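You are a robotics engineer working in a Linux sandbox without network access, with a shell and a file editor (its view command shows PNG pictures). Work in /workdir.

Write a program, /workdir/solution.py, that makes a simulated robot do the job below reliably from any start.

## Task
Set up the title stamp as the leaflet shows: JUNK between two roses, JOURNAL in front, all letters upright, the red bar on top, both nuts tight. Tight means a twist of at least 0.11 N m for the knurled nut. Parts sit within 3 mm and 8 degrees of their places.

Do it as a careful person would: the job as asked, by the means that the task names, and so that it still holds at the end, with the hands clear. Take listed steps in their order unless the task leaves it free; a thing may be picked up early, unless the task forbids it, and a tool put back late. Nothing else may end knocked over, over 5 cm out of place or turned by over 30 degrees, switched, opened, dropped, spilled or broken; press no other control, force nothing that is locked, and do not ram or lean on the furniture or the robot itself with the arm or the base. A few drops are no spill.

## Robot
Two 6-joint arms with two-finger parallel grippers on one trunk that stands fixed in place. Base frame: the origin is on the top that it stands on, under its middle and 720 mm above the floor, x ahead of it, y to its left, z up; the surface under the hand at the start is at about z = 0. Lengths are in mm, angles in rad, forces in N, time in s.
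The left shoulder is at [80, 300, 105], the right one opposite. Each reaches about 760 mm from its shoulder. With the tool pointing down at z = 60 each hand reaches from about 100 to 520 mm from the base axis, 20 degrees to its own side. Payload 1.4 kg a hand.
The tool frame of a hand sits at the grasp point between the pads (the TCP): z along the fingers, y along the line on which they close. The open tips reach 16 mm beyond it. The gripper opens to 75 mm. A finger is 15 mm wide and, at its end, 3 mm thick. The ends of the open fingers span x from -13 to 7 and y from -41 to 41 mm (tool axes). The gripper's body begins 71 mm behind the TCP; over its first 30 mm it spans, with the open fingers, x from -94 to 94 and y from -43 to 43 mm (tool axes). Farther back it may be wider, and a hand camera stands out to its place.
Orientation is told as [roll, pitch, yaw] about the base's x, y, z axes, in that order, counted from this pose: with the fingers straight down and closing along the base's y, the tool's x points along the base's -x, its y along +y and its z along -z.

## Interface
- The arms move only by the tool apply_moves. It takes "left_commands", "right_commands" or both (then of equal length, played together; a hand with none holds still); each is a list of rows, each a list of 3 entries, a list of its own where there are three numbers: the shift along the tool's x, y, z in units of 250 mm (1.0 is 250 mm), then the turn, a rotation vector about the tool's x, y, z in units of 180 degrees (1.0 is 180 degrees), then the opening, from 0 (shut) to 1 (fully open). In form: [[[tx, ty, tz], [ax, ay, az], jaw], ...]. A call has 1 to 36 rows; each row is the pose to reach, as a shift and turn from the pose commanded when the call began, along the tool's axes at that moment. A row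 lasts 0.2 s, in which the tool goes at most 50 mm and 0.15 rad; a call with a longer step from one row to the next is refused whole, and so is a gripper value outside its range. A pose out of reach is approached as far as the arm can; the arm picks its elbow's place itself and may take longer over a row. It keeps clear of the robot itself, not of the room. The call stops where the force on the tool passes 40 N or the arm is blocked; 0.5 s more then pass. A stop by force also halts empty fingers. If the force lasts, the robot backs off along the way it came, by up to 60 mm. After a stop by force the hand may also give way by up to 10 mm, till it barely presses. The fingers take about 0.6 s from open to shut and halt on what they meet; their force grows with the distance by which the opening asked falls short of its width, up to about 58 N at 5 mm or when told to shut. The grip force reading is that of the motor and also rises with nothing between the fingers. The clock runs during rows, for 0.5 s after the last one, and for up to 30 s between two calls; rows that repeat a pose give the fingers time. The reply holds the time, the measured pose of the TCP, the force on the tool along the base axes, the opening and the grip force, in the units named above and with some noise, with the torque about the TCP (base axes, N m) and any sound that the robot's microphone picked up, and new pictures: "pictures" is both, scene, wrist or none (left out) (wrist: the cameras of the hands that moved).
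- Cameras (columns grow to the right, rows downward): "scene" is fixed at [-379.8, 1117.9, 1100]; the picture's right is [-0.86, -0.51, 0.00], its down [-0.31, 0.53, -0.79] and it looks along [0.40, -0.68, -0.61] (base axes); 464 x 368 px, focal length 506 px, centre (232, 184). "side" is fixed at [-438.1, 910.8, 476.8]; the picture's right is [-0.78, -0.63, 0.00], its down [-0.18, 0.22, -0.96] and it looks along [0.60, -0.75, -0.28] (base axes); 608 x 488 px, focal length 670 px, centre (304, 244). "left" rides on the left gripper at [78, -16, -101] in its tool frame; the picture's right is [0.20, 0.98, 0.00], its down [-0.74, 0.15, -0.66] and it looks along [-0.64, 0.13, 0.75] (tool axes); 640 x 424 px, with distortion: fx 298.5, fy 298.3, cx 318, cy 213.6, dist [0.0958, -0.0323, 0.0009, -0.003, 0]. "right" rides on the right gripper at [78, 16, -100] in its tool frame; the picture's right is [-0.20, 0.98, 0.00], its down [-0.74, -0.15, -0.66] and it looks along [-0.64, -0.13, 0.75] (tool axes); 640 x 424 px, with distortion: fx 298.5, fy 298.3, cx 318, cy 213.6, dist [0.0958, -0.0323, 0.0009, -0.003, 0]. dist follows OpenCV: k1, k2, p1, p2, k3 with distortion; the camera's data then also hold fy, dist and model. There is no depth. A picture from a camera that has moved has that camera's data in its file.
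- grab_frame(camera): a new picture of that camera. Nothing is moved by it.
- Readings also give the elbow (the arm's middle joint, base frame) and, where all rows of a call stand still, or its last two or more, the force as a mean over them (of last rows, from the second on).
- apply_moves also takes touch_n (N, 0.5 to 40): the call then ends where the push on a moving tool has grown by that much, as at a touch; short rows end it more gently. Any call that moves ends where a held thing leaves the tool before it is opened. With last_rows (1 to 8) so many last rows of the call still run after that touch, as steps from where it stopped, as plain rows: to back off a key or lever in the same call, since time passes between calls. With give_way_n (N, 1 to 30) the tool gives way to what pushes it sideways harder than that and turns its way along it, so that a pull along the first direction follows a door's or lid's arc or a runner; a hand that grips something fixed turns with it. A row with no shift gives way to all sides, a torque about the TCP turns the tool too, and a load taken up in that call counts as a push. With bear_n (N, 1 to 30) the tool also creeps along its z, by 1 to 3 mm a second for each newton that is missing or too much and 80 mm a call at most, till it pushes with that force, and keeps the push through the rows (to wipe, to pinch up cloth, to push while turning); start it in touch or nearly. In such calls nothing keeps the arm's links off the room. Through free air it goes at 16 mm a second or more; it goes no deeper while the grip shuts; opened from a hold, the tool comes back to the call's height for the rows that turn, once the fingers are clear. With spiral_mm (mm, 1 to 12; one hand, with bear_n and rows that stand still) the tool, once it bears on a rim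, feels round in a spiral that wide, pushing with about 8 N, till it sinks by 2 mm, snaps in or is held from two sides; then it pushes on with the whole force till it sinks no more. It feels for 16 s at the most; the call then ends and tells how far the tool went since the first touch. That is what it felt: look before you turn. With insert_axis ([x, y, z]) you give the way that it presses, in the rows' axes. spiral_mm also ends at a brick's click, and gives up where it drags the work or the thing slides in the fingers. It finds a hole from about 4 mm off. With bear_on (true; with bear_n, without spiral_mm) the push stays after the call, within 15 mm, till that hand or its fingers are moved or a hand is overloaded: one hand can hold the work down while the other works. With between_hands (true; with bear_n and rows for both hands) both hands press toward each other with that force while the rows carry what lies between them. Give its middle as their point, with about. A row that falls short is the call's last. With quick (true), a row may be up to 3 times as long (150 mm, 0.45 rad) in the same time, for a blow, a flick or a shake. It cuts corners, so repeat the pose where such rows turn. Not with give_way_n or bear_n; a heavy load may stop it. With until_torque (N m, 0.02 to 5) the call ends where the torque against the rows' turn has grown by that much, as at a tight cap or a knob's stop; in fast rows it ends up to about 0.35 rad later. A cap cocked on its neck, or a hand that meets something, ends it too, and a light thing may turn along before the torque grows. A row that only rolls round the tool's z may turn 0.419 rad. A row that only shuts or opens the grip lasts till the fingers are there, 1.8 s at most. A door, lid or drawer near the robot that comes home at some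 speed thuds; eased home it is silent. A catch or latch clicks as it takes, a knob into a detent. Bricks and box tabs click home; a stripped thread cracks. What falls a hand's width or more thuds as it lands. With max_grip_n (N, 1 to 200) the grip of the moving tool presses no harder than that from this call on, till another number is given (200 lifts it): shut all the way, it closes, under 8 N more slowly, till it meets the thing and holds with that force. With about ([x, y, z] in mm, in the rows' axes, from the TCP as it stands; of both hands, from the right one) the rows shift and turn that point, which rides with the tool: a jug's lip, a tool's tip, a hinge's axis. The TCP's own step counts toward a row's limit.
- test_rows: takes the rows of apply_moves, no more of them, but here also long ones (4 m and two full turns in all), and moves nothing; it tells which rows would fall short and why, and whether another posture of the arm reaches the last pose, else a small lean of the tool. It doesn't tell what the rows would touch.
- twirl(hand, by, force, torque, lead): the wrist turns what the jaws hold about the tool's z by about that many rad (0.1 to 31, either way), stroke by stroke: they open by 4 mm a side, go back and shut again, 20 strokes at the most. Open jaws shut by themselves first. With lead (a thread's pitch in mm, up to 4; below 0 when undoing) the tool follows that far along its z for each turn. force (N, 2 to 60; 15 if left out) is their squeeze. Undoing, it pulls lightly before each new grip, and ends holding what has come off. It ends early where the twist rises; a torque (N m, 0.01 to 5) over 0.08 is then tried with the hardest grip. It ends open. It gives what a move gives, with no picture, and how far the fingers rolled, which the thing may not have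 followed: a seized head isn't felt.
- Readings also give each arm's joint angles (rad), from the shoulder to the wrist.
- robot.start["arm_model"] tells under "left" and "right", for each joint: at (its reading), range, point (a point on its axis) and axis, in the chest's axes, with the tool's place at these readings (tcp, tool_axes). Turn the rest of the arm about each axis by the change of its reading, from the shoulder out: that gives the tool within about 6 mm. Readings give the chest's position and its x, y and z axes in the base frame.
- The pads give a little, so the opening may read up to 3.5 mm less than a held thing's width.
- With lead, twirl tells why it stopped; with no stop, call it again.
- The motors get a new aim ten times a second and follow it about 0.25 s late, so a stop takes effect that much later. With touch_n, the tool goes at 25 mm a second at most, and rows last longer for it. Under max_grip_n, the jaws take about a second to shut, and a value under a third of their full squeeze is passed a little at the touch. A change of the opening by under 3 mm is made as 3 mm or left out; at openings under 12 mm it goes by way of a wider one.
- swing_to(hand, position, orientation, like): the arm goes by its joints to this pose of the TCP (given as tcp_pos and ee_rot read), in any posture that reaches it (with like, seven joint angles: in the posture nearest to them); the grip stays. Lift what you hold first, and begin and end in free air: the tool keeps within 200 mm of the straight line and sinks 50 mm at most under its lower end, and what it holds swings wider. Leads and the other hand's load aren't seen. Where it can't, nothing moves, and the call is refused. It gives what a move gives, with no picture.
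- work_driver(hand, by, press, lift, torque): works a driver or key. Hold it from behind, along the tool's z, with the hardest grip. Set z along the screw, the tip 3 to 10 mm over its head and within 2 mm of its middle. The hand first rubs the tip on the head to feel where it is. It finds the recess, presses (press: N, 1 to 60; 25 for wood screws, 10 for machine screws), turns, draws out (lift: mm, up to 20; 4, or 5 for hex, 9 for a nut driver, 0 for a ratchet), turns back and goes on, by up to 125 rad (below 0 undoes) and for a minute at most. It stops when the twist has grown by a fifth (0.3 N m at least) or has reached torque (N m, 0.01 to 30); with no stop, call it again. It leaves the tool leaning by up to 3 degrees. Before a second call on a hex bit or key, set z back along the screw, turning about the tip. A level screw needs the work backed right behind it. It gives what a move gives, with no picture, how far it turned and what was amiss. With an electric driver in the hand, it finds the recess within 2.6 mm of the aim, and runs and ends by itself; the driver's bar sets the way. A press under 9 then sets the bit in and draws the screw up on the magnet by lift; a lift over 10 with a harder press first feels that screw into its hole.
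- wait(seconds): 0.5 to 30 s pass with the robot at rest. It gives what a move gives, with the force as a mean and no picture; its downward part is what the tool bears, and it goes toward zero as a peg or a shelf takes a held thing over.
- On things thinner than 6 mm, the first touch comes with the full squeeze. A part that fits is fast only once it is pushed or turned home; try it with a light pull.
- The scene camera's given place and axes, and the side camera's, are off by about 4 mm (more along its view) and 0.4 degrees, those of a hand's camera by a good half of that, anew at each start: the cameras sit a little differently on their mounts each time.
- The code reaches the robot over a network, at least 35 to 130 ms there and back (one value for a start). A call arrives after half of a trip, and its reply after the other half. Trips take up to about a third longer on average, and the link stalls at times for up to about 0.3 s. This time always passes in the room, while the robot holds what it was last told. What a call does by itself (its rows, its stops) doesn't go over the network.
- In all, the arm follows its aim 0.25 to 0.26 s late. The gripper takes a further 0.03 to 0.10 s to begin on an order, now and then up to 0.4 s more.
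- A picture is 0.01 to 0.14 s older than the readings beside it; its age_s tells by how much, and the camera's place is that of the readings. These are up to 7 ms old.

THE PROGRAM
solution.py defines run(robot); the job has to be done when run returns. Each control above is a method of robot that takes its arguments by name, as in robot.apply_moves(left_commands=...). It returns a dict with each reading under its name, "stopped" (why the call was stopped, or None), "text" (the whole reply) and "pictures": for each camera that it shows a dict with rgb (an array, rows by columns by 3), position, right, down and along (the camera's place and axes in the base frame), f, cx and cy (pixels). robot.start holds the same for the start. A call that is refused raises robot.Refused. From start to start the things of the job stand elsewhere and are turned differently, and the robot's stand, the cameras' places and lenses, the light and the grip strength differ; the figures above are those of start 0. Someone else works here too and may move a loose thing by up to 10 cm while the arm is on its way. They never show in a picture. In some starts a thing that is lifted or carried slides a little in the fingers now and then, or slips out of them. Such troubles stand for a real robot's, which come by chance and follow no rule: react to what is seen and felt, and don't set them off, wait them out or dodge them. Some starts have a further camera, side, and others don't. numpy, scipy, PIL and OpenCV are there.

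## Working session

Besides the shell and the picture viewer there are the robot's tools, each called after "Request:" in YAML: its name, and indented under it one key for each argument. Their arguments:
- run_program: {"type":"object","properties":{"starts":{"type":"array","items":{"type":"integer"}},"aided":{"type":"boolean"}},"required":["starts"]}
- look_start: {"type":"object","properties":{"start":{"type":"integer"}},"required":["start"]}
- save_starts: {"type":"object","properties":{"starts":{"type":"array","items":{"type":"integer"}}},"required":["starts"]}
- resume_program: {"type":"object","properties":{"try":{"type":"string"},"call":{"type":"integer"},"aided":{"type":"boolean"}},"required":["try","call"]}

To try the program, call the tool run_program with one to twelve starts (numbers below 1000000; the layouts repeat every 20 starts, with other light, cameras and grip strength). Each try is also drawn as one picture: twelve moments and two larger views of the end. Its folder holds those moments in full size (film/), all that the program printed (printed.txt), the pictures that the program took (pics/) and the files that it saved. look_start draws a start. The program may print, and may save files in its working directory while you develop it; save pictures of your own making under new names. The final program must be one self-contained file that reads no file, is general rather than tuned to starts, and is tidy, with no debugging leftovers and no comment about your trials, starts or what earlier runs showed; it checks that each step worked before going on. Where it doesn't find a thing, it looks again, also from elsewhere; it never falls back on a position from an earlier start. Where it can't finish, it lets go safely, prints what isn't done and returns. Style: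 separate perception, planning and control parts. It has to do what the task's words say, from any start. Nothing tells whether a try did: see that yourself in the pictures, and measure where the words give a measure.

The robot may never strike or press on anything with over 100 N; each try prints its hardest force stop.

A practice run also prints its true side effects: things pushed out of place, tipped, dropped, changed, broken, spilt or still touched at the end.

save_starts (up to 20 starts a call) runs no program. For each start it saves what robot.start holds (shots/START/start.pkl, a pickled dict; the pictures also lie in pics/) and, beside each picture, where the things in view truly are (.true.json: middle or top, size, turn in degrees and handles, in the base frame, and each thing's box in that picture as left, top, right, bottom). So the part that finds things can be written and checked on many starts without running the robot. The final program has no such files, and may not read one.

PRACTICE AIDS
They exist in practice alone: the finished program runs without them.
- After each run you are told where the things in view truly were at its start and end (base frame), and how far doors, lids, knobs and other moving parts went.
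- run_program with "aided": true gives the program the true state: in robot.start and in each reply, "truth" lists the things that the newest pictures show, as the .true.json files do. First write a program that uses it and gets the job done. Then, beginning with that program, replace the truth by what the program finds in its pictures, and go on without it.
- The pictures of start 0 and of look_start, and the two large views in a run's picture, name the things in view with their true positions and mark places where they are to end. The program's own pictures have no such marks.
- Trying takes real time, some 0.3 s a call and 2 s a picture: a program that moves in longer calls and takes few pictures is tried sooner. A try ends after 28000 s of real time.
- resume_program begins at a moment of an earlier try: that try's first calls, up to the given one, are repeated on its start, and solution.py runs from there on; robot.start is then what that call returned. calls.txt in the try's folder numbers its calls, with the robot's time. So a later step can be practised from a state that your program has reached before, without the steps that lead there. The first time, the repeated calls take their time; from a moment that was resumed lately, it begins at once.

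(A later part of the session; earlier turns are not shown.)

```bash
cd /workdir && cat src/h_find.py src/m_scene.py src/z_run.py
```

```text
# ======================================================================================
# Perception: finding the loose things
# ======================================================================================

def red_cue(colours):
    """How much each pixel looks like the bar's paint or a stamp's rubber, from 0 to 1."""
    red, green, blue = np.moveaxis(np.log(colours + 0.03), -1, 0)
    return np.clip((red - 1.5 * green + 0.5 * blue - 0.2) / 0.3, 0, 1)


def brass_cue(colours):
    return np.clip((np.log((colours[..., 1] + 0.03) / (colours[..., 2] + 0.03)) - 0.5) / 0.25, 0, 1)


def wood_cue(colours):
    warmth = np.log((colours[..., 0] + 0.03) / (colours[..., 2] + 0.03))
    return np.clip((warmth + 0.15) / 0.25, 0, 1) * (1 - red_cue(colours))


def cue_at(views, cue, points, obstacles):
    """The mean of a cue at each point over the views that show it; 0.5 where none does."""
    seen = np.array([view.sees(points, obstacles) for view in views])
    values = np.array([cue(sample(view.image, view.project(points))) for view in views])
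    return ((seen * values).sum(0) + 0.05) / (seen.sum(0) + 0.1)


def find_spots(views, cue, blur, known):
    """The points, best first, at which the cue shows in several views, outside the known boxes."""
    centre = np.mean([carry(view.camera, (0, -60, 200)) for view in views], axis=0)
    steps = np.arange(-170, 171, 2.5)
    grid = np.stack(np.meshgrid(centre[0] + steps, centre[1] + steps, np.arange(4.0, 66, 3), indexing="ij"), -1)
    votes = []
    for view in views:
        image = cue(view.image) * view.free
        for box in known:
            corners = view.project(Box(box.middle, box.half + 1).points(np.inf))
            cv2.fillConvexPoly(image, cv2.convexHull(np.round(corners).astype(np.int32)), 0)
        pixels = view.project(grid)
        votes.append(sample(cv2.GaussianBlur(image, (0, 0), blur), pixels) * view.shows(pixels))
    agreed = np.sum(votes, axis=0) - np.max(votes, axis=0)
    peaks = (agreed == ndimage.maximum_filter(agreed, (7, 7, 9))) & (agreed > 0.12)
    return [point for point in grid[peaks][np.argsort(-agreed[peaks])] if point[0] < EASEL_X]


def leaning_poses(place, tilts, count, rolls=(0,)):
    """Poses at a place with z tilted by these angles, each way round; y is level where the roll is 0."""
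    return [pose(place, rotation((0, 0, yaw)) @ rotation((0, tilt, 0)) @ rotation((0, 0, roll)))
            for tilt in np.radians(tilts) for roll in np.radians(rolls)
            for yaw in np.linspace(0, 2 * np.pi, 1 + int(count * np.sin(tilt)), endpoint=False)]


def depth_in(points, obstacles):
    """How deep each of the points lies in an obstacle; negative where it is free."""
    return -np.min([box.distance(points) for box in obstacles], axis=0)


def best_fit(views, guesses, prior, obstacles, merit):
    """Fits each guess of a thing to the views; returns the best one, refined, or None if it is poor."""
    def fitted(thing, covariance):
        fit = fit_lying(views, thing, covariance, obstacles)
        thing = thing.moved_to(fit.pose)
        inside = depth_in(np.concatenate([box.points() for box in thing.boxes()]), obstacles + GROUND).max()
        return fit.support * merit(thing) - 0.05 * max(0, abs(inside) - 1) - 3 / (fit.count + 1), thing

    fits = sorted((fitted(guess, prior) for guess in guesses), key=lambda entry: -entry[0])
    score, thing = max((fitted(thing, prior / 5) for _, thing in fits[:4]), key=lambda entry: entry[0])
    return thing if score > 0.5 else None


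def settled(thing, obstacles):
    """A thing that stands about upright, set straight on what is under it."""
    if thing.is_upright():
        thing.pose = level_pose(*thing.pose[:3, 3], yaw_of(thing.pose))
        foot = carry(thing.pose, (0, 0, 2 * thing.MIDDLE[2]))
        tops = np.array([MAT_Z] + [box.top for box in obstacles + GROUND if box.distance(foot) < 3])
        gap = min(tops - foot[2], key=abs)
        thing.pose[2, 3] += gap * (abs(gap) < 3.5)
    return thing


def fit_fallen_stamp(views, spot, obstacles):
    """The stamp with something red of it near this point, or None."""
    core = np.array([(x, y, z) for z in np.linspace(-34, -4, 6) for x, y in itertools.product((3, -3), repeat=2)])
    normals = np.repeat([(1, 0, 0), (-1, 0, 0), (0, 1, 0), (0, -1, 0), (0, 0, -1), (0, 0, -1)], 3, axis=0)
    rubber = normals * (6.5, 6.5, 1) + (0, 0, 1.2 - STAMP_LENGTH) + np.cross(normals, (1, 1, 1)) * np.tile(
        [[-3], [0], [3]], (6, 1)) * (1, 1, 0)

    def redness(place):
        points, total = carry(place, rubber), 0.0
        for view in views:
            toward = ((carry(inverse(place), view.camera[:3, 3]) - rubber) * normals).sum(1) > 40
            total += (red_cue(sample(view.image, view.project(points))) - 0.3) @ (toward & view.sees(points, obstacles))
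        return total

    def either_way(place):
        return place, place @ pose((0, 0, RUBBER_THICK - STAMP_LENGTH)) @ turned((0, np.pi, 0))

    def merit(stamp):
        wood = cue_at(views, wood_cue, carry(stamp.pose, core), obstacles).mean()
        return wood * np.clip(0.75 + max(map(redness, either_way(stamp.pose))) / 12, 0, 1)

    places = [place @ pose((0, 0, STAMP_LENGTH - 1))
              for place in leaning_poses(spot - (0, 0, 2), range(10, 171, 20), 23, (0, 30, -30))]
    points = np.array([carry(place, core) for place in places])
    costs = (0.15 * np.maximum(0, depth_in(points, obstacles + GROUND).max(1) - 1)
             - cue_at(views, wood_cue, points, obstacles).mean(1)
             + [0.05 * abs(place[2, 2]) + 0.2 * abs(place[2, 1]) for place in places])
    guesses = [Stamp(places[i]) for i in np.argsort(costs)[:36]]
    stamp = best_fit(views, guesses, spread(2.5, (7, 7, 10)), obstacles, merit)
    return stamp and Stamp(max(either_way(stamp.pose), key=redness))


def standing_stamps(views, obstacles):
    """The stamps whose labels show in two of the views, at whatever height they stand."""
    sightings = [(view.camera[:3, 3], label) for view in views for z in (LABEL_Z, LABEL_Z + 13)
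                 for label in find_labels(view, z)]
    pairs = []
    for (eye, label), (other_eye, other) in itertools.combinations(sightings, 2):
        if label.glyph == other.glyph and np.linalg.norm(eye - other_eye) > 30:
            ray = label.pose[:3, 3] - eye
            (step, _), gap = nearest_approach(eye, ray, other_eye, other.pose[:3, 3] - other_eye)
            place = pose(eye + step * ray, label.pose[:3, :3])
            if gap < 1.5 and LABEL_Z - 9 < place[2, 3] < LABEL_Z + 20:
                pairs.append((label.score + other.score, Stamp(place, label.glyph)))
    return [settled(stamp, obstacles) for _, stamp in sorted(pairs, key=lambda pair: -pair[0])]


def find_stamps(views, known):
    """The stamps, standing or fallen, that several views show besides the known things."""
    found = []
    for stamp in standing_stamps(views, FIXED_BOXES):
        if depth_in(stamp.middle(), known + boxes_of(found) + GROUND) < -3:
            found.append(stamp)
    for spot in find_spots(views, red_cue, 2, known + boxes_of(found))[:5]:
        if depth_in(spot, boxes_of(found) + [TABLE]) < -4:
            found += filter(None, [fit_fallen_stamp(views, spot, FIXED_BOXES + known + boxes_of(found))])
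    return found


def flat_nuts(view, obstacles):
    """The nuts that lie flat on the mat."""
    z = MAT_Z + NUT_HEIGHT
    points, colours, seen = plan_view(view, z, 1.1 * (view.camera[2, 3] - z))
    radius = np.hypot(*np.mgrid[-15:16, -15:16])
    shape = np.float32((radius > NUT_HOLE_R) & (radius < NUT_R))
    brass = np.pad(colours @ np.float32((0.3, 1, -0.5)), 15, mode="edge")
    likeness = cv2.matchTemplate(brass, shape, cv2.TM_CCOEFF_NORMED) * cv2.erode(np.uint8(seen), np.ones((13, 13)))
    nuts = []
    for row, column in np.argwhere((likeness == cv2.dilate(likeness, np.ones((15, 15)))) & (likeness > 0.45)):
        fit = fit_lying([view], Nut(pose(points[row, column])), spread((1.5, 1.5, 0.01), 0.01), obstacles)
        if fit.count >= 36 and fit.support > 0.6 and fit.met[fit.edges[:, 9] == DARK].sum() >= 10:
            nuts.append(Nut(fit.pose))
    return nuts


def find_nuts(views, known):
    """The nuts that several views show besides the known things, however they lie."""
    ring = [(8 * np.cos(angle), 8 * np.sin(angle), -NUT_HEIGHT / 2) for angle in np.arange(8) * np.pi / 4]
    obstacles, found = FIXED_BOXES + known, []

    def merit(nut):
        return min(1.0, 0.8 + cue_at(views, brass_cue, carry(nut.pose, ring), obstacles).mean())

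    spots = find_spots(views, brass_cue, 6, known + STUD_BOXES)[:3]
    for spot in spots + [nut.middle() for view in views for nut in flat_nuts(view, obstacles)]:
        if depth_in(spot, known + boxes_of(found) + [TABLE]) < -2:
            guesses = [Nut(place @ pose(-np.array(Nut.MIDDLE))) for place in leaning_poses(spot, (0, 28, 56, 84), 13)]
            found += filter(None, [best_fit(views, guesses, spread(3, (9, 9, 0.01)), obstacles, merit)])
    return [settled(nut, obstacles) for nut in found]


def red_strip(view):
    """The level pose, with y along it, of the patch of red that is most like the bar; None if there is none."""
    cell = 2.0
    points, colours, seen = plan_view(view, BAR_RESTING_Z - 2, 1.3 * view.camera[2, 3], cell)
    red, green, blue = np.moveaxis(colours + 0.02, -1, 0)
    is_red = (red > 1.2 * np.maximum(green, blue)) & (red - green > 2.5 * (green - blue)) & seen
    if is_red.sum() < 200:
        return None
    evidence = np.pad(np.float32(is_red - 0.4) * seen, 55).astype(np.float32)
    steps = np.arange(-55, 56) * cell
    guesses = []
    for yaw in np.radians(np.arange(-90, 90, 3)):
        across = np.abs(np.cos(yaw) * steps[:, None] + np.sin(yaw) * steps) - BAR_HALF[0]
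        along = np.abs(np.cos(yaw) * steps - np.sin(yaw) * steps[:, None]) - BAR_HALF[1]
        outside = np.maximum(across, along)
        shape = np.float32(outside < 0) - np.float32((outside > 2) & (outside < 8))
        _, score, _, (column, row) = cv2.minMaxLoc(cv2.matchTemplate(evidence, shape, cv2.TM_CCORR))
        guesses.append((score, level_pose(*points[row, column], yaw)))
    return max(guesses, key=lambda guess: guess[0])[1]


def find_bars(views, known):
    """The bar, in a list, if the views show enough of it. One view will do only while it lies about flat."""
    rolls = (0, 15, -15) + (40, -40, 102, -102, 127, -127) * (len(views) > 1)
    strips = [strip for strip in map(red_strip, views) if strip is not None]
    guesses = [Bar(strip @ turned((0, roll, 0))) for strip in strips for roll in np.radians(rolls)]

    def merit(bar):
        ends = carry(bar.pose, [(0, STUD_Y, 0), (0, -STUD_Y, 0)])
        return float(any(view.sees(ends).any() for view in views))

    bar = guesses and best_fit(views, guesses, spread((4, 5, 4), (3, 8, 2)), FIXED_BOXES + known, merit)
    return [bar] if bar else []


FINDERS = {Stamp: find_stamps, Bar: find_bars, Nut: find_nuts}


# ======================================================================================
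# What is known of the loose things
# ======================================================================================

class Scene:
    """The loose things where they were last seen, and those that have gone from there."""

    def __init__(self):
        self.holder, self.things, self.missing = Holder(), [], []

    def all_of(self, kind):
        return [thing for thing in self.things if isinstance(thing, kind)]

    def near(self, kind, point, radius):
        return next((thing for thing in self.all_of(kind) if plan_distance(thing.middle(), point) < radius), None)

    def is_complete(self):
        """Whether all the parts of the title stamp have been seen."""
        glyphs = collections.Counter(stamp.glyph for stamp in self.all_of(Stamp))
        return not collections.Counter(BACK_ROW + FRONT_ROW) - glyphs and self.all_of(Bar) and self.all_of(Nut)[1:]

    def boxes(self, but=None):
        return boxes_of(thing for thing in self.things if thing is not but)

    def obstacles(self, but=None):
        return FIXED_BOXES + self.boxes(but)

    def locate(self, thing, view):
        return thing.locate(view, self.obstacles(but=thing))

    def forget(self, thing):
        self.things.remove(thing)
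        self.missing.append(thing)

    def add(self, thing):
        """Enters a thing that has been found, and strikes off the missing one that it may be."""
        self.things.append(thing)
        alike = [other for other in self.missing if other.may_be(thing)]
        if alike:
            former = min(alike, key=lambda other: plan_distance(other.middle(), thing.middle()))
            self.missing.remove(former)
            thing.inherit(former)

    def take_in(self, view):
        """Enters the things that one picture shows standing as they should."""
        found = [Stamp(label.pose, label.glyph) for label in find_labels(view)] + flat_nuts(view, self.obstacles())
        if not self.all_of(Bar):
            found += find_bars([view], self.boxes())
        for thing in found:
            if not self.near(type(thing), thing.middle(), 10):
                self.add(thing)


# ======================================================================================
# The job
# ======================================================================================

class Job:
    """The steps of the leaflet, each checked and tried anew after a setback."""
    SURVEY = [(5, -270), (5, -170), (105, -130), (105, 0), (105, 130), (5, 170), (5, 270)]
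    SEARCH = list(itertools.product((-100, -25, 50, 125), range(-315, 316, 90)))
    ALL_ROUND = (-1.1, 0.0, 1.1)
    TRIES = 7

    def __init__(self, robot):
        self.scene = Scene()
        self.hands = Hands(robot, self.scene)
        self.pockets = [Pocket(*pocket, self.scene.holder) for pocket in POCKETS]
        self.tight = set()

    # ---- Finding things and standing them up ----

    def survey(self):
        """Looks the kit over, and again from other sides while a part hasn't been seen."""
        self.hands.find_bearings()
        for roll, point in itertools.product((None, *self.ALL_ROUND[::2]), self.SURVEY):
            if roll is None or not self.scene.is_complete():
                for view in self.hands.look_at(point, [roll]):
                    self.scene.take_in(view)

    def search(self, kind, start, is_found):
        """Looks all round one point after another, from `start` outward, till is_found() says so."""
        points = [start] + sorted(self.SEARCH, key=lambda point: plan_distance(point, start))
        while points and not is_found():
            point = points.pop(0)
            views = self.hands.look_at(point, self.ALL_ROUND)
            for thing in FINDERS[kind](views, self.scene.boxes()) if len(views) > 1 else []:
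                if thing.is_upright() or plan_distance(thing.middle(), point) < 35:
                    self.scene.add(thing)
                else:
                    points.insert(0, thing.middle())

    def find_missing(self):
        while self.scene.missing:
            thing = self.scene.missing[0]
            self.search(type(thing), thing.middle(), lambda: thing not in self.scene.missing)
            if thing in self.scene.missing:
                self.scene.missing.remove(thing)

    def restore(self):
        """Finds what has gone missing, and stands up what has fallen as far as it can be got at."""
        for _ in range(6):
            self.find_missing()
            plans = (plan_righting(self.hands.arms, thing, SURROUNDS + self.scene.obstacles(but=thing))
                     for thing in self.scene.things if not thing.is_upright())
            plan = next(filter(None, plans), None)
            if plan is None:
                return
            self.hands.transfer(plan)
            self.scene.forget(plan.thing)
        self.find_missing()

    def bring(self, kind, suits, seats):
        """Takes a thing that suits to the first of the seats; returns the last transfer."""
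        def candidates():
            return [thing for thing in self.scene.all_of(kind) if thing.is_upright() and suits(thing)]

        def fallen():
            return [thing for thing in self.scene.all_of(kind) if not thing.is_upright()]

        self.search(kind, (50, 0), lambda: candidates() or fallen())
        things = candidates()
        if not things:
            raise Setback("it lies where the hand can't get at it" if fallen() else "it wasn't found")
        for _ in range(3):
            plan = plan_next(self.hands.arms, self.scene, things, seats)
            if plan is None:
                break
            self.hands.transfer(plan)
            if plan.seat is seats[0]:
                return plan
            things = [plan.thing]
        raise Setback("no grasp was found for it")

    # ---- The steps ----

    def is_filled(self, pocket):
        return any(map(pocket.is_filled_by, self.scene.all_of(Stamp)))

    def check_stamp(self, stamp, view):
        if not self.scene.locate(stamp, view):
            self.scene.forget(stamp)

    def set_stamp(self, pocket):
        def is_free(stamp):
            return stamp.glyph == pocket.glyph and not any(other.is_filled_by(stamp) for other in self.pockets)

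        if self.is_filled(pocket):
            return
        squatter = self.scene.near(Stamp, pocket.goal()[:3, 3], 16)
        if squatter and squatter.is_upright() and not is_free(squatter):
            plan = plan_relay(self.hands.arms, squatter, None, SURROUNDS + self.scene.obstacles(but=squatter))
            if plan is None:
                raise Setback(f"the {squatter} is in the way")
            self.hands.transfer(plan)
        later = [other for other in self.pockets if other.glyph == pocket.glyph and not self.is_filled(other)]
        plan = self.bring(Stamp, is_free, [pocket] + [other for other in later if other is not pocket])
        self.check_stamp(plan.thing, plan.arm.view)
        if not self.is_filled(pocket):
            raise Setback(f"the {plan.thing} doesn't sit right")

    def check_rows(self):
        """Looks at the stamps in the holder once more."""
        for y in (35, -35):
            for view in self.hands.look_at((0, y)):
                self.scene.holder.locate(view, self.scene.boxes())
                for stamp in self.scene.all_of(Stamp):
                    if abs(stamp.middle()[1] - y) <= 37 and view.sees(carry(stamp.pose, 1.2 * LABEL_GRID)).all():
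                        self.check_stamp(stamp, view)

    def set_bar(self):
        seat = bar_seat(self.scene.holder)

        def is_seated():
            bar = self.scene.near(Bar, (0, 0), 10)
            if bar and not any([self.scene.locate(bar, view) for view in self.hands.look_at((-10, 0))]):
                self.scene.forget(bar)
                raise Setback("the bar isn't seen on the studs")
            return bar and seat.holds(bar, 2.2, np.radians(2.5))

        if not is_seated():
            self.bring(Bar, lambda bar: True, [seat])
            if not is_seated():
                raise Setback("the bar doesn't sit on both studs")

    def set_nut(self, y):
        def is_loose(nut):
            return all(plan_distance(nut.middle(), (0, stud_y)) > 5 for stud_y in (STUD_Y, -STUD_Y))

        nut = self.scene.near(Nut, (0, y), 5)
        if nut is None:
            others = [nut_seat(self.scene.holder, -y)] * (-y not in self.tight)
            plan = self.bring(Nut, is_loose, [nut_seat(self.scene.holder, y)] + others)
            nut = plan.thing
            if not nut.locate_on_stud(plan.arm.view, 3.5):
                self.scene.forget(nut)
                raise Setback("the nut isn't seen on its stud")
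            if nut.pose[2, 3] < (NUT_STARTED_Z + NUT_DOWN_Z) / 2:
                nut.pose = level_pose(*nut.pose[:2, 3], NUT_DOWN_Z)
                nut.pose = nut.turned_over()
        if not nut.is_upright():
            raise Setback("the nut is upside down and slides over the thread")
        self.hands.tighten(nut, y)
        self.tight.add(y)

    def persist(self, step, *arguments):
        """Does a step; returns None, or what kept it from working."""
        for _ in range(self.TRIES):
            try:
                self.restore()
                return step(*arguments)
            except Setback as setback:
                reason = str(setback)
                self.hands.stand_by()
        return reason

    def set_stamps(self):
        """Fills the back row, then the front row; returns what is still amiss."""
        reasons = {}
        for _ in range(3):
            for pocket in self.pockets:
                reasons[pocket] = self.persist(self.set_stamp, pocket)
            self.persist(self.check_rows)
            if all(map(self.is_filled, self.pockets)):
                break
        return [f"{Stamp(None, pocket.glyph)} ({reasons[pocket] or 'it does not sit right'})"
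                for pocket in self.pockets if not self.is_filled(pocket)]

    def do(self):
        """Does the job; returns what isn't done."""
        self.survey()
        amiss = self.set_stamps()
        if amiss:
            return amiss + ["the bar", "the nuts"]
        reason = self.persist(self.set_bar)
        if reason:
            return [f"the bar ({reason})", "the nuts"]
        reasons = {side: self.persist(self.set_nut, sign * STUD_Y) for side, sign in SIDES.items()}
        return [f"the {side} nut ({reason})" for side, reason in reasons.items() if reason]


def run(robot):
    job = Job(robot)
    try:
        undone = job.do()
    except (Setback, robot.Refused) as trouble:
        undone = [f"the rest of the job ({trouble})"]
        with contextlib.suppress(robot.Refused):
            job.hands.stand_by()
    with contextlib.suppress(robot.Refused):
        job.hands.use(None)
    print("Not done: " + "; ".join(undone) if undone else "The title stamp is set up.")
```

```bash
cd /workdir && cat src/n_plan.py
```

```text
# ======================================================================================
# Planning: grasps and places
# ======================================================================================

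CARRY_Z = LABEL_Z + 8.0         # nothing of the hand or its load travels lower than this
SURROUNDS = GROUND + [EASEL]
MOST_SLANT, MOST_ROLL = np.radians(49), 2.05
SPOTS = list(itertools.product((-70.0, 75.0, 115.0), np.arange(-330.0, 331, 30)))      # to set things down on


class Grasp:
    """The tool's pose in a thing's frame, the thing's width there, and how much wider the hand opens for it."""

    def __init__(self, place, width, room, cost):
        self.pose, self.width, self.room, self.cost = place, width, room, cost


def grasps_at(frame, width, pads, yaws, leans, rooms=(16,), yaw_cost=0.0):
    """Grasps that bring one of some points of the pads to the origin of a frame of the thing.

    Shallow grasps and those with little room cost more.
    """
    return [Grasp(frame @ tool_pose(0, 0, 0, yaw, np.radians(lean)) @ pose((-x, 0, -z)), width, room,
                  yaw_cost * abs(np.sin(yaw)) + max(0, z - 12) ** 2 / 8 + max(0, 12 - room) / 2)
            for (x, z), yaw, lean, room in itertools.product(pads, np.arange(yaws) * 2 * np.pi / yaws, leans, rooms)]


class Handling:
    """How one kind of thing is taken and set down.

    grasps: for when it stands upright. rescue: grasps for when it has fallen.
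    lying: its tilt when it lies on its side. rocking: the tilts from which it drops back upright.
    grip: the squeeze. slack: how much the hand opens to let it go. lift: how far it is raised straight up.
    marks: the points of it that have to meet their places.
    """

    def __init__(self, grasps, rescue, lying, rocking, grip, slack, lift, marks):
        self.grasps, self.rescue, self.lying, self.rocking = grasps, rescue, np.radians(lying), np.radians(rocking)
        self.grip, self.slack, self.lift, self.marks = grip, slack, lift, np.array(marks, float)


ALL_LEANS, RESCUE_PADS, RESCUE_ROOMS = range(-180, 180, 6), [(0, 11), (0, 14.5), (0, 18.5)], (12, 5)
HANDLING = {
    Stamp: Handling(
        grasps_at(pose((0, 0, -5)), 2 * STAMP_HALF, [(-2, 11), (-3.5, 11), (-5, 11)], 4, (0, 8, 16)),
        [grasp for z in (-6, -13, -21, -29, -35)
         for grasp in grasps_at(pose((0, 0, z)), 2 * STAMP_HALF, RESCUE_PADS, 4, ALL_LEANS, RESCUE_ROOMS)]
        + grasps_at(pose(Stamp.MIDDLE) @ turned((np.pi / 2, 0, 0)), STAMP_LENGTH, RESCUE_PADS, 2, ALL_LEANS,
                    RESCUE_ROOMS),
        lying=90, rocking=(0, 3, 6, 9), grip=30, slack=6, lift=50, marks=[(0, 0, -STAMP_LENGTH)]),
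    Bar: Handling(
        grasps_at(pose(Bar.MIDDLE), 2 * KNOB_R, [(-2, 7)], 8, (0, 10, 20, -10, -20), yaw_cost=8),
        grasps_at(pose(Bar.MIDDLE), 2 * KNOB_R, RESCUE_PADS[:2], 2, ALL_LEANS, RESCUE_ROOMS),
        lying=102, rocking=(0, 12, 24, 36, 48), grip=40, slack=12, lift=25,
        marks=[(0, y, -BAR_THICK) for y in (STUD_Y, -STUD_Y)]),
    Nut: Handling(
        grasps_at(pose((0, 0, -4)), 2 * NUT_R, [(0, 12)], 12, (0, 10), (14,)),
        grasps_at(pose(Nut.MIDDLE), 2 * NUT_R, RESCUE_PADS[:2] + [(0, 16)], 12, ALL_LEANS, RESCUE_ROOMS),
        lying=90, rocking=(0, 6, 12, 18), grip=30, slack=10, lift=25, marks=[(0, 0, -NUT_HEIGHT)]),
}


class Seat:
    """A place for a thing: its poses there (all equally good), given in the frame of `on` or of the kit.

    depth: how far the thing goes in below the rim. play: how far off it may be at the rim.
    height: from how high above its place it comes straight down.
    """

    def __init__(self, place, turns=1, on=None, depth=0.0, play=2.0, height=12.0):
        self.places = [place @ level_pose(0, 0, 0, i * 2 * np.pi / turns) for i in range(turns)]
        self.on, self.depth, self.play, self.height = on, depth, play, height

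    def goal(self, index=0):
        return self.places[index] if self.on is None else self.on.pose @ self.places[index]

    def holds(self, thing, shift, turn):
        """Whether the thing is in this place to within a shift and a turn."""
        misses = [twist_to(thing.pose, self.goal(index)) for index in range(len(self.places))]
        return any(np.linalg.norm(miss[:3]) < shift and np.linalg.norm(miss[3:]) < turn for miss in misses)


class Pocket(Seat):
    def __init__(self, glyph, x, y, holder):
        super().__init__(pose((x, y, LABEL_Z)), 4 if glyph == "*" else 1, holder, HOLDER_Z - MAT_Z, 0.65,
                         CARRY_Z - MAT_Z)
        self.glyph = glyph

    def is_filled_by(self, stamp):
        return stamp.glyph == self.glyph and self.holds(stamp, 2.6, np.radians(5.5))


def bar_seat(holder):
    return Seat(pose((0, 0, BAR_SEATED_Z)), 2, holder, STUD_Z - SHOULDER_Z, 0.5, 27)


def nut_seat(holder, y):
    """The nut comes down from high enough for the stud to show under it."""
    return Seat(pose((0, 0, NUT_STARTED_Z)), 12, Stud(holder.pose @ pose((0, y, 0))), PILOT, 0.4, 32)


@functools.lru_cache
def hand_points(opening):
    """Points on the fingers and on the underside of the gripper's body, in the tool frame."""
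    heights, far, thick = np.transpose(FINGER[::-1])
    fingers = [(x, sign * (opening / 2 + y), z) for z in np.arange(16, -63, -3.0) for sign in (1, -1)
               for x in np.linspace(np.interp(z, heights, far), FINGER_NEAR, 6)
               for y in (0, np.interp(z, heights, thick))]
    body = itertools.product(np.linspace(-94, 94, 25), np.linspace(-43, 43, 12), [-71])
    front = itertools.product([-94], np.linspace(-43, 43, 12), [-81, -91, -101])
    camera = itertools.product(np.linspace(55, 105, 6), np.linspace(-45, 45, 10), [-85, -105, -125])
    return np.array([*fingers, *body, *front, *camera])


def thing_points(thing, place):
    return np.concatenate([box.points() for box in thing.moved_to(place).boxes()])


def clearance(points, obstacles, enough=8.0):
    """The least distance between the points and the obstacles, or `enough` if it is more."""
    least = enough
    low, high = points.min(0) - enough, points.max(0) + enough
    for box in obstacles:
        if (box.high > low).all() and (box.low < high).all():
            least = box.distance(points[points[:, 2] < box.top + enough]).min(initial=least)
    return least


def stance_cost(arm, tool, opening, obstacles):
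    """How awkward it is for the hand to stand there; infinite where it would touch something."""
    roll, slant = abs(arm.roll_of(tool)), slant_of(tool)
    if roll > MOST_ROLL or slant > MOST_SLANT:
        return np.inf
    points = carry(tool, hand_points(opening))
    room = clearance(points, obstacles, 4.0)
    if room < 0.5:
        return np.inf
    stretch = plan_distance(tool[:3, 3], arm.base()) / 380
    cramp = max(0, 100 - np.linalg.norm(points[:, :2] - arm.base()[:2], axis=1).min()) / 25
    return 0.5 * (4 - room) ** 2 + (roll / 1.5) ** 4 + 5 * slant + stretch ** 4 + cramp ** 2


def resting(thing, spot, axes):
    """The pose with these axes in which the thing touches the mat, its middle over the spot."""
    place = pose(-axes @ thing.MIDDLE, axes)
    return pose((*spot, MAT_Z - thing_points(thing, place)[:, 2].min())) @ place


def free_places(thing, spot, axes, turns, obstacles):
    """The poses, turned all ways round, in which the thing can rest on this spot with room round it."""
    place = resting(thing, (0, 0), axes)
    points = thing_points(thing, place)
    others = [box for box in obstacles if box.top > MAT_Z]
    moves = (level_pose(*spot, 0, i * 2 * np.pi / turns) for i in range(turns))
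    return [move @ place for move in moves if clearance(carry(move, points), others, 15) >= 15]


# ======================================================================================
# Planning: transfers
# ======================================================================================

class Transfer:
    """One way for one arm to take a thing to a seat."""

    def __init__(self, cost, arm, thing, grasp, seat, index=0):
        self.cost, self.arm, self.thing, self.grasp, self.seat, self.index = cost, arm, thing, grasp, seat, index

    def is_in_reach(self):
        pick, put = self.thing.pose @ self.grasp.pose, self.seat.goal(self.index) @ self.grasp.pose
        tools = raised(put, self.seat.height), raised(pick, HANDLING[type(self.thing)].lift), put, pick
        return all(map(self.arm.reaches, tools)) and all(map(self.arm.clears_body, (put, pick)))


def pick_cost(arm, thing, grasp, obstacles):
    return grasp.cost + stance_cost(arm, thing.pose @ grasp.pose, grasp.width + grasp.room, obstacles)


def put_cost(arm, thing, grasp, place, obstacles):
    openings = grasp.width, grasp.width + HANDLING[type(thing)].slack
    return max(stance_cost(arm, place @ grasp.pose, opening, obstacles) for opening in openings)


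def plan_transfer(arms, thing, seat, obstacles):
    """The best way to take an upright thing to the seat without setting it down in between, or None."""
    options = []
    for arm, grasp in itertools.product(arms, HANDLING[type(thing)].grasps):
        cost = pick_cost(arm, thing, grasp, obstacles)
        for index in range(len(seat.places) if cost < np.inf else 0):
            total = cost + put_cost(arm, thing, grasp, seat.goal(index), obstacles)
            options.append(Transfer(total, arm, thing, grasp, seat, index))
    options = sorted((option for option in options if option.cost < np.inf), key=lambda option: option.cost)
    return next((option for option in options if option.is_in_reach()), None)


def plan_relay(arms, thing, seat, obstacles):
    """A way to set an upright thing on the mat so that it can then be taken to the seat, if one is given."""
    def detour(spot):
        way = plan_distance(thing.middle(), spot) + (plan_distance(seat.goal()[:3, 3], spot) if seat else 0)
        return way + 3 * max(plan_distance(arm.base(), spot) for arm in arms)

    spots = (free_places(thing, spot, np.eye(3), 4, obstacles) for spot in sorted(SPOTS, key=detour))
    for places in itertools.islice(filter(None, spots), 12):
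        options = []
        for place in places:
            first = plan_transfer(arms, thing, Seat(place), obstacles)
            second = first and seat and plan_transfer(arms, thing.moved_to(place), seat, obstacles)
            if first and (second or not seat):
                first.cost += second.cost + 4 if second else 0
                options.append(first)
        if options:
            return min(options, key=lambda option: option.cost)
    return None


def plan_next(arms, scene, things, seats):
    """The next move toward filling the first seat, from things that would all do for all the seats."""
    def best(thing, seat):
        obstacles = SURROUNDS + scene.obstacles(but=thing)
        return plan_transfer(arms, thing, seat, obstacles) or plan_relay(arms, thing, seat, obstacles)

    plans = [[best(thing, seat) for thing in things] for seat in seats[:len(things)]]
    choices = [[row[i] for row, i in zip(plans, order)]
               for order in itertools.permutations(range(len(things)), len(plans))]
    choices = [choice for choice in choices if choice and choice[0]]
    return min(choices, key=lambda choice: sum(plan.cost if plan else 99 for plan in choice), default=[None])[0]


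def rescue_moves(arms, thing, tilt, rocking, obstacles):
    """Ways to take a fallen thing and set it on the mat at this tilt, give or take the rocking; best first.

    The hand's closing line is level when it lets go, and the thing is tilted about that line.
    """
    options = []
    for grasp in HANDLING[type(thing)].rescue:
        slant, closing = slant_of(thing.pose @ grasp.pose), grasp.pose[:3, 1]
        lengthwise = abs(closing[2]) > 0.5
        if slant > MOST_SLANT or (lengthwise and not tilt):
            continue
        axes = np.eye(3)[:2] if lengthwise else [closing]
        for axis, way, extra in itertools.product(axes, (1, -1), {*rocking, *-np.array(rocking)}):
            attitude = rotation(axis * way * (tilt + extra))
            put_slant = slant_of(attitude @ grasp.pose[:3, :3])
            if put_slant < MOST_SLANT and (tilt or way > 0) and not (lengthwise and extra):
                cost = grasp.cost + 2 * lengthwise + 8 * (slant ** 2 + put_slant ** 2)
                options.append((cost + 5 * (extra / max(rocking[-1], 0.1)) ** 2, grasp, attitude))
    picks = []
    for cost, grasp, attitude in sorted(options, key=lambda option: option[0]):
        tool = resting(thing, (0, 0), attitude) @ grasp.pose
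        if carry(tool, hand_points(grasp.width))[:, 2].min() > MAT_Z + 1.5:
            costs = [(cost + pick_cost(arm, thing, grasp, obstacles), arm) for arm in arms]
            picks += [(total, arm, grasp, attitude) for total, arm in costs
                      if total < np.inf and arm.reaches(raised(thing.pose @ grasp.pose, HANDLING[type(thing)].lift))]
        if len(picks) > 30:
            break
    for cost, arm, grasp, attitude in sorted(picks, key=lambda pick: pick[0])[:5]:
        bench = (115, 260 * SIDES[arm.side])
        for spot in sorted(SPOTS, key=lambda spot: plan_distance(spot, bench))[:10]:
            moves = [Transfer(cost + put_cost(arm, thing, grasp, place, obstacles), arm, thing, grasp, Seat(place))
                     for place in free_places(thing, spot, attitude, 12, obstacles)]
            yield from (move for move in sorted(moves, key=lambda move: move.cost)
                        if move.cost < np.inf and move.is_in_reach())


def plan_righting(arms, thing, obstacles):
    """The next move toward standing a fallen thing up, or None.

    The hand takes it leaning one way and sets it down leaning the other, which makes a quarter
    turn at the most. Where there is no room for that, it first lays it in the open.
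    """
    handling = HANDLING[type(thing)]

    def stand_up(fallen):
        return next(rescue_moves(arms, fallen, 0, handling.rocking, obstacles), None)

    def lay(fallen, tilt, rocking, then):
        moves = itertools.islice(rescue_moves(arms, fallen, tilt, rocking, obstacles), 40)
        return next((move for move in moves if then(fallen.moved_to(move.seat.goal()))), None)

    def lay_on_side(fallen):
        return lay(fallen, handling.lying, np.radians((0, 3, 6, 9)), stand_up)

    if tilt_of(thing.pose) > np.radians(150):
        return lay_on_side(thing) or lay(thing, np.pi, (0,), lay_on_side)
    return stand_up(thing) or lay_on_side(thing)


def plan_set_down(arm, obstacles):
    """A free place nearby for what the hand holds, upright or else as it is held; None if there is none."""
    spots = sorted(SPOTS, key=lambda spot: plan_distance(spot, arm.tool[:3, 3]))
    for axes, spot in itertools.product((np.eye(3), arm.load.pose[:3, :3]), spots[:25]):
        for place in free_places(arm.load, spot, axes, 8, obstacles):
            tool = place @ inverse(arm.grip)
            if (stance_cost(arm, tool, round(arm.width() + 12), obstacles) < 6 + 5 * slant_of(tool)
                    and arm.reaches(raised(tool, 12)) and arm.clears_body(tool)):
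                return Seat(place)
    return None


# ======================================================================================
# Planning: routes and places to look from
# ======================================================================================

def eased(arm, tool):
    """The pose, with the hand leant away from its arm as far as it takes to reach it."""
    bearing = arm.bearing(tool[:3, 3])
    for lean in np.arange(0, 0.6, 0.05):
        leant = nudged(tool, np.r_[0, 0, 0, lean * np.sin(bearing), -lean * np.cos(bearing), 0])
        if arm.reaches(leant):
            return leant
    return tool


def plan_route(arm, goal, obstacles):
    """Waypoints that lead up, across and down to the goal, clear of everything."""
    points = hand_points(round(max(arm.opening, arm.width())))
    if arm.load:
        points = np.concatenate([points, thing_points(arm.load, arm.grip)])
    for floor in np.arange(CARRY_Z, CARRY_Z + 70, 6):
        ends = [eased(arm, raised(tool, max(0, floor - carry(tool, points)[:, 2].min()))) for tool in (arm.tool, goal)]
        if all(clearance(carry(tool, points), obstacles) > 6 for tool in [ends[0]] + arm.between(*ends, 8)):
            break
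    way = [end for end, near in zip(ends, (arm.tool, goal)) if np.linalg.norm(twist_to(end, near)[:3]) > 2]
    return way + [goal]


def plan_look(arms, point, roll=None):
    """The arm and the pose from which to look at a point, with the wrist turned by `roll` or as suits."""
    arm = min(arms, key=lambda arm: plan_distance(arm.base(), point))
    bearing = arm.bearing(point)
    yaw = np.clip(0, bearing - 1.0, bearing + 1.0) if roll is None else bearing + roll
    for ahead in np.arange(0, 130, 20):
        tool = eased(arm, tool_pose(point[0] + ahead - 5 * np.cos(yaw), point[1] - 5 * np.sin(yaw), 130, yaw))
        if plan_distance(tool[:3, 3], arm.base()) > 150 and arm.reaches(tool) and arm.clears_body(tool):
            return arm, tool
    return None
```

```bash
cd /workdir && cat src/p_arm.py src/q_skills.py
```

```text
# ======================================================================================
# Control: one arm
# ======================================================================================

class Arm:
    """Moves one hand to true poses in the kit frame, and keeps track of it by its camera."""
    ROW_SHIFT, ROW_TURN, ROW_ROLL, ROWS = 42.0, 0.13, 0.41, 22
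    MOST_LAG = np.array([5, 5, 5, 0.025, 0.025, 0.025])

    def __init__(self, robot, side, scene):
        self.robot, self.side, self.scene = robot, side, scene
        self.kinematics = Kinematics(robot.start, side)
        self.tracker, self.locked = Tracker(self.kinematics, np.eye(4)), False
        self.reply, self.opening = robot.start, FULL_OPENING
        self.command = self.reading()
        self.view = View(robot.start["pictures"][side], side, robot.start)
        self.nominal = self.mount = inverse(self.command) @ self.view.read
        self.tool, self.tested = self.command, {}
        self.load, self.grip, self.span = None, None, 0.0       # what it holds, that pose in the tool frame, its width

    def reading(self):
        axes = Rotation.from_euler("xyz", self.reply[self.side + "_ee_rot"]).as_matrix() @ TOOL_DOWN
        return pose(self.reply[self.side + "_tcp_pos"], axes)

    def width(self):
        return self.reply[self.side + "_width"]

    def base(self):
        """Where the arm stands, in the kit frame."""
        return carry(inverse(self.tracker.kit), self.kinematics.points[0])

    def bearing(self, point):
        return np.arctan2(*(np.asarray(point)[:2] - self.base()[:2])[::-1])

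    def roll_of(self, tool):
        """How far the wrist is turned from its middle."""
        return wrapped(yaw_of(tool[:3, :3] @ TOOL_DOWN) - self.bearing(tool[:3, 3]))

    def reaches(self, tool):
        return self.tracker.readings_for(tool @ self.mount, self.nominal)[1] > 0.04

    def clears_body(self, tool):
        """Whether the hand keeps clear of the robot's own body there, with some room to spare."""
        points = carry(tool, hand_points(FULL_OPENING))[:, :2]
        posts = self.base()[:2], inverse(self.tracker.kit)[:2, 3]
        gap, post = min(((np.linalg.norm(points - post, axis=1).min(), post) for post in posts), key=lambda p: p[0])
        key = tuple(np.round(tool[:3] * (10, 10, 10, 0.25)).flat)
        if gap < 110 and key not in self.tested:
            inward = np.r_[post - tool[:2, 3], 0] / plan_distance(post, tool[:3, 3])
            clear = tool_pose(*(self.base()[:2] + (280, 0)), 130)
            way = self.between(self.tool, clear, np.inf) + self.between(clear, pose(10 * inward) @ tool, np.inf)
            rows = [self._row(self.command, self._command_for(stage)) for stage in way[::-6][::-1]]
            verdict = self.robot.test_rows(**{self.side + "_commands": rows})["text"]
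            self.tested[key] = f"{len(rows)} (row" not in verdict
        return self.tested.get(key, True)

    def holds(self, width):
        return -4 < self.width() - width < 3

    def _command_for(self, tool):
        angles, _ = self.tracker.readings_for(tool @ self.mount, self.nominal)
        if angles is None:
            return self.command @ inverse(self.tool) @ tool
        return self.kinematics.forward(angles)

    def between(self, start, goal, step):
        """Poses along the straight way; the hand turns the way round that its wrist allows."""
        def split(tool):
            upright = tool[:3, :3] @ TOOL_DOWN
            return np.r_[tool[:3, 3], self.roll_of(tool), turn_of(upright @ rotation((0, 0, -yaw_of(upright))))]

        def joined(stage):
            return nudged(tool_pose(*stage[:3], self.bearing(stage) + stage[3]), np.r_[0, 0, 0, stage[4:]])

        first, change = split(start), split(goal) - split(start)
        turn = max(np.linalg.norm(change[3:]), np.linalg.norm(twist_to(start, goal)[3:]))
        count = int(max(np.linalg.norm(change[:3]) / step, turn / self.ROW_TURN)) + 1
        return [joined(first + change * i / count) for i in range(1, count + 1)]

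    def move(self, *waypoints, opening=None, look=False, fine=False, step=ROW_SHIFT, hold=1, **options):
        """Goes through the waypoints; returns why it was stopped, or None.

        A fine move counts from where the hand was last seen, which cancels the joints' lag. Any other
        ends in free air, where the reading shows how far the reckoning of the command has strayed.
        """
        if opening is not None:
            self.opening = opening
        lag = np.clip(twist_to(self._command_for(self.tool), self.command), -self.MOST_LAG, self.MOST_LAG) * fine
        commands, start = [], self.tool
        for goal in waypoints:
            *way, last = self.between(start, goal, step)
            way = way if fine else [eased(self, tool) for tool in way]
            commands += [nudged(self._command_for(tool), lag) for tool in way + [last] * (1 + hold)]
            start = goal
        commands = commands or [self.command] * hold
        while commands:
            rows = self._rows(commands)
            stopped = self._play(rows, look and not commands, options)
            if stopped:
                if look and commands:
                    self.look()
                return stopped
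        if waypoints and not fine:
            self.command = nudged(self.command, 0.4 * twist_to(self.command, self.reading()))
        return None

    def roll(self, angle, step=ROW_ROLL, look=False, **options):
        """Turns the hand about its own axis, clockwise from above; returns why it was stopped, or None."""
        angles = np.linspace(0, angle, int(abs(angle) / step) + 2)[1:]
        rows = [[[0, 0, 0], [0, 0, float(part / np.pi)], float(self.opening / FULL_OPENING)] for part in angles]
        self.command = self.command @ turned((0, 0, angle))
        return self._play(rows, look, options)

    def _row(self, origin, command):
        relative = inverse(origin) @ command
        return [(relative[:3, 3] / 250).tolist(), (turn_of(relative) / np.pi).tolist(),
                float(self.opening / FULL_OPENING)]

    def _rows(self, commands):
        """Takes the first commands off the list, as the rows of one call."""
        origin, rows = self.command, []
        while commands and len(rows) < self.ROWS:
            twist = twist_to(self.command, commands[0])
            excess = max(np.linalg.norm(twist[:3]) / 48, np.linalg.norm(twist[3:]) / 0.145)
            self.command = commands.pop(0) if excess <= 1 else nudged(self.command, twist / excess)
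            rows.append(self._row(origin, self.command))
            if np.linalg.norm(rows[-1][1]) > 0.9:
                break
        return rows

    def _play(self, rows, look, options):
        """Has the robot play the rows and takes in its reply; returns why it stopped short, or None."""
        self.reply = self.robot.apply_moves(**{self.side + "_commands": rows}, pictures="wrist" if look else "none",
                                            **options)
        stopped = "the place is out of reach" if "out of reach" in self.reply["text"] else self.reply["stopped"]
        if stopped or "bear_n" in options:
            self.command = self.reading()
        if look:
            self._take_in(self.reply)
        else:
            angles = np.array(self.reply[self.side + "_joint angles"])[self.kinematics.joints]
            self.tool = self.tracker.camera(self.reading() @ self.nominal, angles) @ inverse(self.mount)
        return stopped

    def look(self):
        self.move(look=True)

    def _take_in(self, reply):
        self.view = View(reply["pictures"][self.side], self.side, reply)
        self.view.mask_hand(self.mount)
        if self.locked:
            if self.load:
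                angles = self.view.angles[self.kinematics.joints]
                self.load.pose = self.tracker.camera(self.view.read, angles) @ inverse(self.mount) @ self.grip
            locate(self.view, self.tracker, self.scene.holder, self.scene.boxes())
        self.tool = self.view.camera @ inverse(self.mount)
        if self.load:
            self.load.pose = self.tool @ self.grip

    def calibrate(self):
        """Finds the camera's true place on the hand from the last picture of the open fingers."""
        offset = measure_mount(self.view, self.nominal)
        self.view.mask_hand(self.mount)
        if offset is not None:
            self.mount = self.nominal @ nudged(np.eye(4), offset)
            self.tool = self.view.camera @ inverse(self.mount)
        return offset is not None

    def lock(self):
        """Finds the kit in the last picture."""
        tracker = lock_on(self.view, self.kinematics)
        if tracker:
            self.tracker, self.locked = tracker, True
        else:
            self.view.camera = self.view.read
        self.tool = self.view.camera @ inverse(self.mount)
        return self.locked


# ======================================================================================
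# Control: taking, seating and screwing
# ======================================================================================

class Setback(Exception):
    """A step went wrong in a way that looking again and starting it anew may mend."""


class Hands:
    """Both arms; one works while the other keeps out of its way."""
    FIRST_LOOKS = [(270, 110, -0.3), (270, 30, -0.3), (220, 110, -0.6), (330, 110, -0.3), (270, 200, -0.6)]
    STROKE, MOST_STROKES = 3.1, 24
    RUN_GRIP, RUN_TORQUE, FINAL_GRIP, FINAL_TORQUE = 15, 0.12, 30, 0.22

    def __init__(self, robot, scene):
        self.scene, self.busy = scene, None
        self.arms = [Arm(robot, side, scene) for side in SIDES]

    def find_bearings(self):
        """Has each arm measure its camera's mount and find the kit."""
        for arm in self.arms:
            sign = SIDES[arm.side]
            calibrated = arm.calibrate()
            self.use(arm)
            for x, y, yaw in self.FIRST_LOOKS:
                arm.move(tool_pose(x, sign * y, 150, sign * yaw), opening=0 if calibrated else None, look=True)
                calibrated = calibrated or arm.calibrate()
                if calibrated and arm.lock():
                    break
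            else:
                raise Setback(f"the {arm.side} hand's camera doesn't find the holder")

    def use(self, arm):
        """Parks the arm that worked last, unless it is this one."""
        busy, self.busy = self.busy, None
        if busy and busy is not arm:
            home = inverse(busy.tracker.kit) @ tool_pose(215, SIDES[busy.side] * 320, 140)
            busy.move(*plan_route(busy, home, self.scene.obstacles()))
        self.busy = arm

    def travel(self, arm, goal, opening=None):
        self.use(arm)
        if opening is not None:
            arm.opening = opening
        stopped = arm.move(*plan_route(arm, goal, self.scene.obstacles(but=arm.load)), look=True)
        self.check_hold(arm)
        if stopped:
            raise Setback(stopped)

    def look_at(self, point, rolls=(None,)):
        """Pictures of a point, taken with the wrist at each of these turns as far as that can be done."""
        views = []
        for roll in rolls:
            plan = plan_look(self.arms, point, roll)
            if plan:
                self.travel(*plan, opening=0)
                views.append(plan[0].view)
        return [view for view in views if view.fitted]

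    def check_hold(self, arm):
        if arm.load and not arm.holds(arm.span):
            thing, arm.load = arm.load, None
            self.scene.forget(thing)
            raise Setback(f"the {thing} slipped out")

    def take(self, arm, thing, grasp):
        handling = HANDLING[type(thing)]

        def miss(height):
            return np.abs(twist_to(arm.tool, raised(thing.pose @ grasp.pose, height)))

        def approach(height, tolerance, **options):
            for _ in range(4):
                if (miss(height) < (tolerance, tolerance, 2 * tolerance, 0.05, 0.05, 0.05)).all():
                    return
                arm.move(raised(thing.pose @ grasp.pose, height), fine=True, look=True, **options)
                self.scene.locate(thing, arm.view)
            if miss(height)[:3].max() > 3 * tolerance:
                raise Setback(f"the hand can't get at the {thing}")

        def sight():
            if not self.scene.locate(thing, arm.view):
                self.scene.forget(thing)
                raise Setback(f"the {thing} isn't where it was")

        def note_grip():
            arm.grip = thing.squared(inverse(arm.tool) @ thing.pose)
            thing.pose = arm.tool @ arm.grip

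        self.travel(arm, raised(thing.pose @ grasp.pose, 25), opening=grasp.width + grasp.room)
        sight()
        approach(25, 3.5)
        if grasp.room < 10:
            approach(14, 1.0, touch_n=10)
        approach(0, 1.1, touch_n=10)
        before = arm.tool
        arm.move(opening=0, look=True, max_grip_n=handling.grip)
        if not arm.holds(grasp.width):
            self.scene.forget(thing)
            raise Setback(f"the hand missed the {thing}")
        if arm.tool[2, 3] - before[2, 3] > 0.8:     # it may have lifted the thing by an unknown part of that
            arm.move(opening=grasp.width + min(handling.slack, grasp.room))
            arm.move(opening=0, look=True, max_grip_n=handling.grip)
        note_grip()
        self.scene.locate(thing, arm.view)
        note_grip()
        arm.load, arm.span = thing, grasp.width
        arm.move(raised(arm.tool, handling.lift), fine=True, step=15, look=True)
        self.review(arm)

    def review(self, arm, seat=None):
        """After a move with a load: where the load, the holder and the seat now are."""
        self.check_hold(arm)
        arm.load.follow(arm.view, arm.tool, self.scene.obstacles(but=arm.load))
        arm.grip = inverse(arm.tool) @ arm.load.pose
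        for target in {self.scene.holder, seat and seat.on} - {None}:
            target.locate(arm.view, self.scene.boxes())

    def insert(self, arm, seat, index):
        """Brings the load over a seat that it has to go into or onto, and lets it in."""
        thing, marks = arm.load, HANDLING[type(arm.load)].marks
        aside = np.zeros(3)

        def tool_at(height):
            return pose(aside + (0, 0, height)) @ seat.goal(index) @ inverse(arm.grip)

        def offsets():
            return carry(thing.pose, marks) - carry(seat.goal(index), marks) - aside

        def go(height, **options):
            arm.move(tool_at(height), fine=True, look=True, **options)
            self.review(arm, seat)

        def align(height, tolerance, **options):
            for _ in range(7):
                if np.abs(offsets()[:, :2]).max() < tolerance and np.abs(offsets()[:, 2] - height).max() < 2.5:
                    return
                go(height, **options)

        def is_in():
            return offsets()[:, 2].max() < max(seat.depth - 3, 2.0)

        self.travel(arm, tool_at(seat.height))
        self.review(arm, seat)
        for attempt, shift in enumerate(((0, 0), (0, 0), (0.9, 0), (-0.9, 0), (0, 0.9), (0, -0.9))):
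            align(seat.height, 2.5)
            aside = arm.tool[:3, :2] @ shift * (1, 1, 0)
            align(seat.depth + 3, seat.play, touch_n=8)
            go(-1, touch_n=8)
            if not is_in() and attempt % 2 and offsets()[:, 2].min() < seat.depth + 3:
                arm.move(hold=10, look=True, bear_n=4, spiral_mm=3)
                self.review(arm, seat)
            if is_in():
                break
            if offsets()[:, 2].min() > seat.depth + 5 and attempt:
                raise Setback(f"something is in the way of the {thing}")
        else:
            raise Setback(f"the {thing} won't go into its place")
        aside = np.zeros(3)
        for _ in range(2):
            if offsets()[:, 2].max() > 2.5:
                go(-1, touch_n=10)

    def set_down(self, arm, seat):
        """Lowers the load onto the mat till it touches."""
        def tool_at(height):
            return raised(seat.goal(), height) @ inverse(arm.grip)

        self.travel(arm, tool_at(seat.height))
        self.review(arm)
        arm.move(tool_at(seat.height), fine=True, look=True)
        for _ in range(3):
            before = arm.tool
            arm.move(tool_at(-7), fine=True, touch_n=7, step=5)
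            if before[2, 3] - arm.tool[2, 3] < 1.5 or arm.tool[2, 3] < tool_at(1)[2, 3]:
                break
        self.check_hold(arm)

    def let_go(self, arm):
        thing, arm.load = arm.load, None
        arm.move(opening=arm.span + HANDLING[type(thing)].slack, hold=2)
        arm.move(raised(arm.tool, 28), fine=True, look=True, step=15)

    def transfer(self, plan):
        self.take(plan.arm, plan.thing, plan.grasp)
        if plan.seat.depth:
            self.insert(plan.arm, plan.seat, plan.index)
        else:
            self.set_down(plan.arm, plan.seat)
        plan.thing.pose = plan.seat.goal(plan.index)
        self.let_go(plan.arm)

    def stand_by(self):
        """After a setback: sets down what is held, and brings the hand up."""
        arm = self.busy
        if arm is None or not arm.locked:
            return
        if arm.load is None:
            arm.move(opening=min(max(arm.width() + 8, arm.opening), FULL_OPENING), hold=2)
            arm.move(eased(arm, raised(arm.tool, max(0, 100 - arm.tool[2, 3]))), look=True, step=20)
            return
        thing, seat = arm.load, plan_set_down(arm, SURROUNDS + self.scene.obstacles(but=arm.load))
        with contextlib.suppress(Setback):
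            if seat:
                self.set_down(arm, seat)
                thing.pose = seat.goal()
        if arm.load:
            self.let_go(arm)
            self.scene.forget(thing)

    def tighten(self, nut, stud_y):
        """Runs a nut that sits on its stud down, stroke by stroke, and tightens it."""
        arm = min(self.arms, key=lambda arm: plan_distance(arm.base(), (0, stud_y)))
        opening = 2 * NUT_R + HANDLING[Nut].slack

        def tool_at(height):
            x, y, z = nut.pose[:3, 3]
            return tool_pose(x, y, z + 8 + height, arm.bearing((x, y)) + self.STROKE / 2)

        def measure():
            self.scene.holder.locate(arm.view, self.scene.boxes())
            nut.pose = level_pose(*carry(self.scene.holder.pose, (0, stud_y, 0))[:2], nut.pose[2, 3])
            if not nut.locate_on_stud(arm.view, 0.8):
                raise Setback("the nut isn't seen on its stud")

        def take_hold(force):
            for _ in range(4):
                measure()
                if (np.abs(twist_to(arm.tool, tool_at(0))[:3]) < 1.2).all():
                    break
                arm.move(tool_at(0), fine=True, look=True, touch_n=10)
            arm.move(opening=0, max_grip_n=force)
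            if not arm.holds(2 * NUT_R):
                raise Setback("the hand missed the nut")

        def turn_back():
            arm.move(opening=opening)
            arm.roll(arm.roll_of(arm.tool) - self.STROKE / 2, look=True)

        self.travel(arm, tool_at(18), opening=opening)
        for count in range(self.MOST_STROKES):
            take_hold(self.RUN_GRIP)
            if count < 2 and nut.pose[2, 3] > NUT_DOWN_Z + 4:
                stopped = arm.roll(self.STROKE, step=0.3, bear_n=3)
            else:
                stopped = arm.roll(self.STROKE, until_torque=self.RUN_TORQUE)
            nut.pose[2, 3] = max(NUT_DOWN_Z, nut.pose[2, 3] - LEAD * self.STROKE / (2 * np.pi))
            turn_back()
            if stopped and nut.pose[2, 3] < NUT_DOWN_Z + 2.5:
                take_hold(self.FINAL_GRIP)
                stopped = arm.roll(0.6, step=0.02, until_torque=self.FINAL_TORQUE)
                turn_back()
                if stopped:
                    arm.move(raised(arm.tool, 28), fine=True, look=True)
                    return
        raise Setback("the nut doesn't get tight")
```

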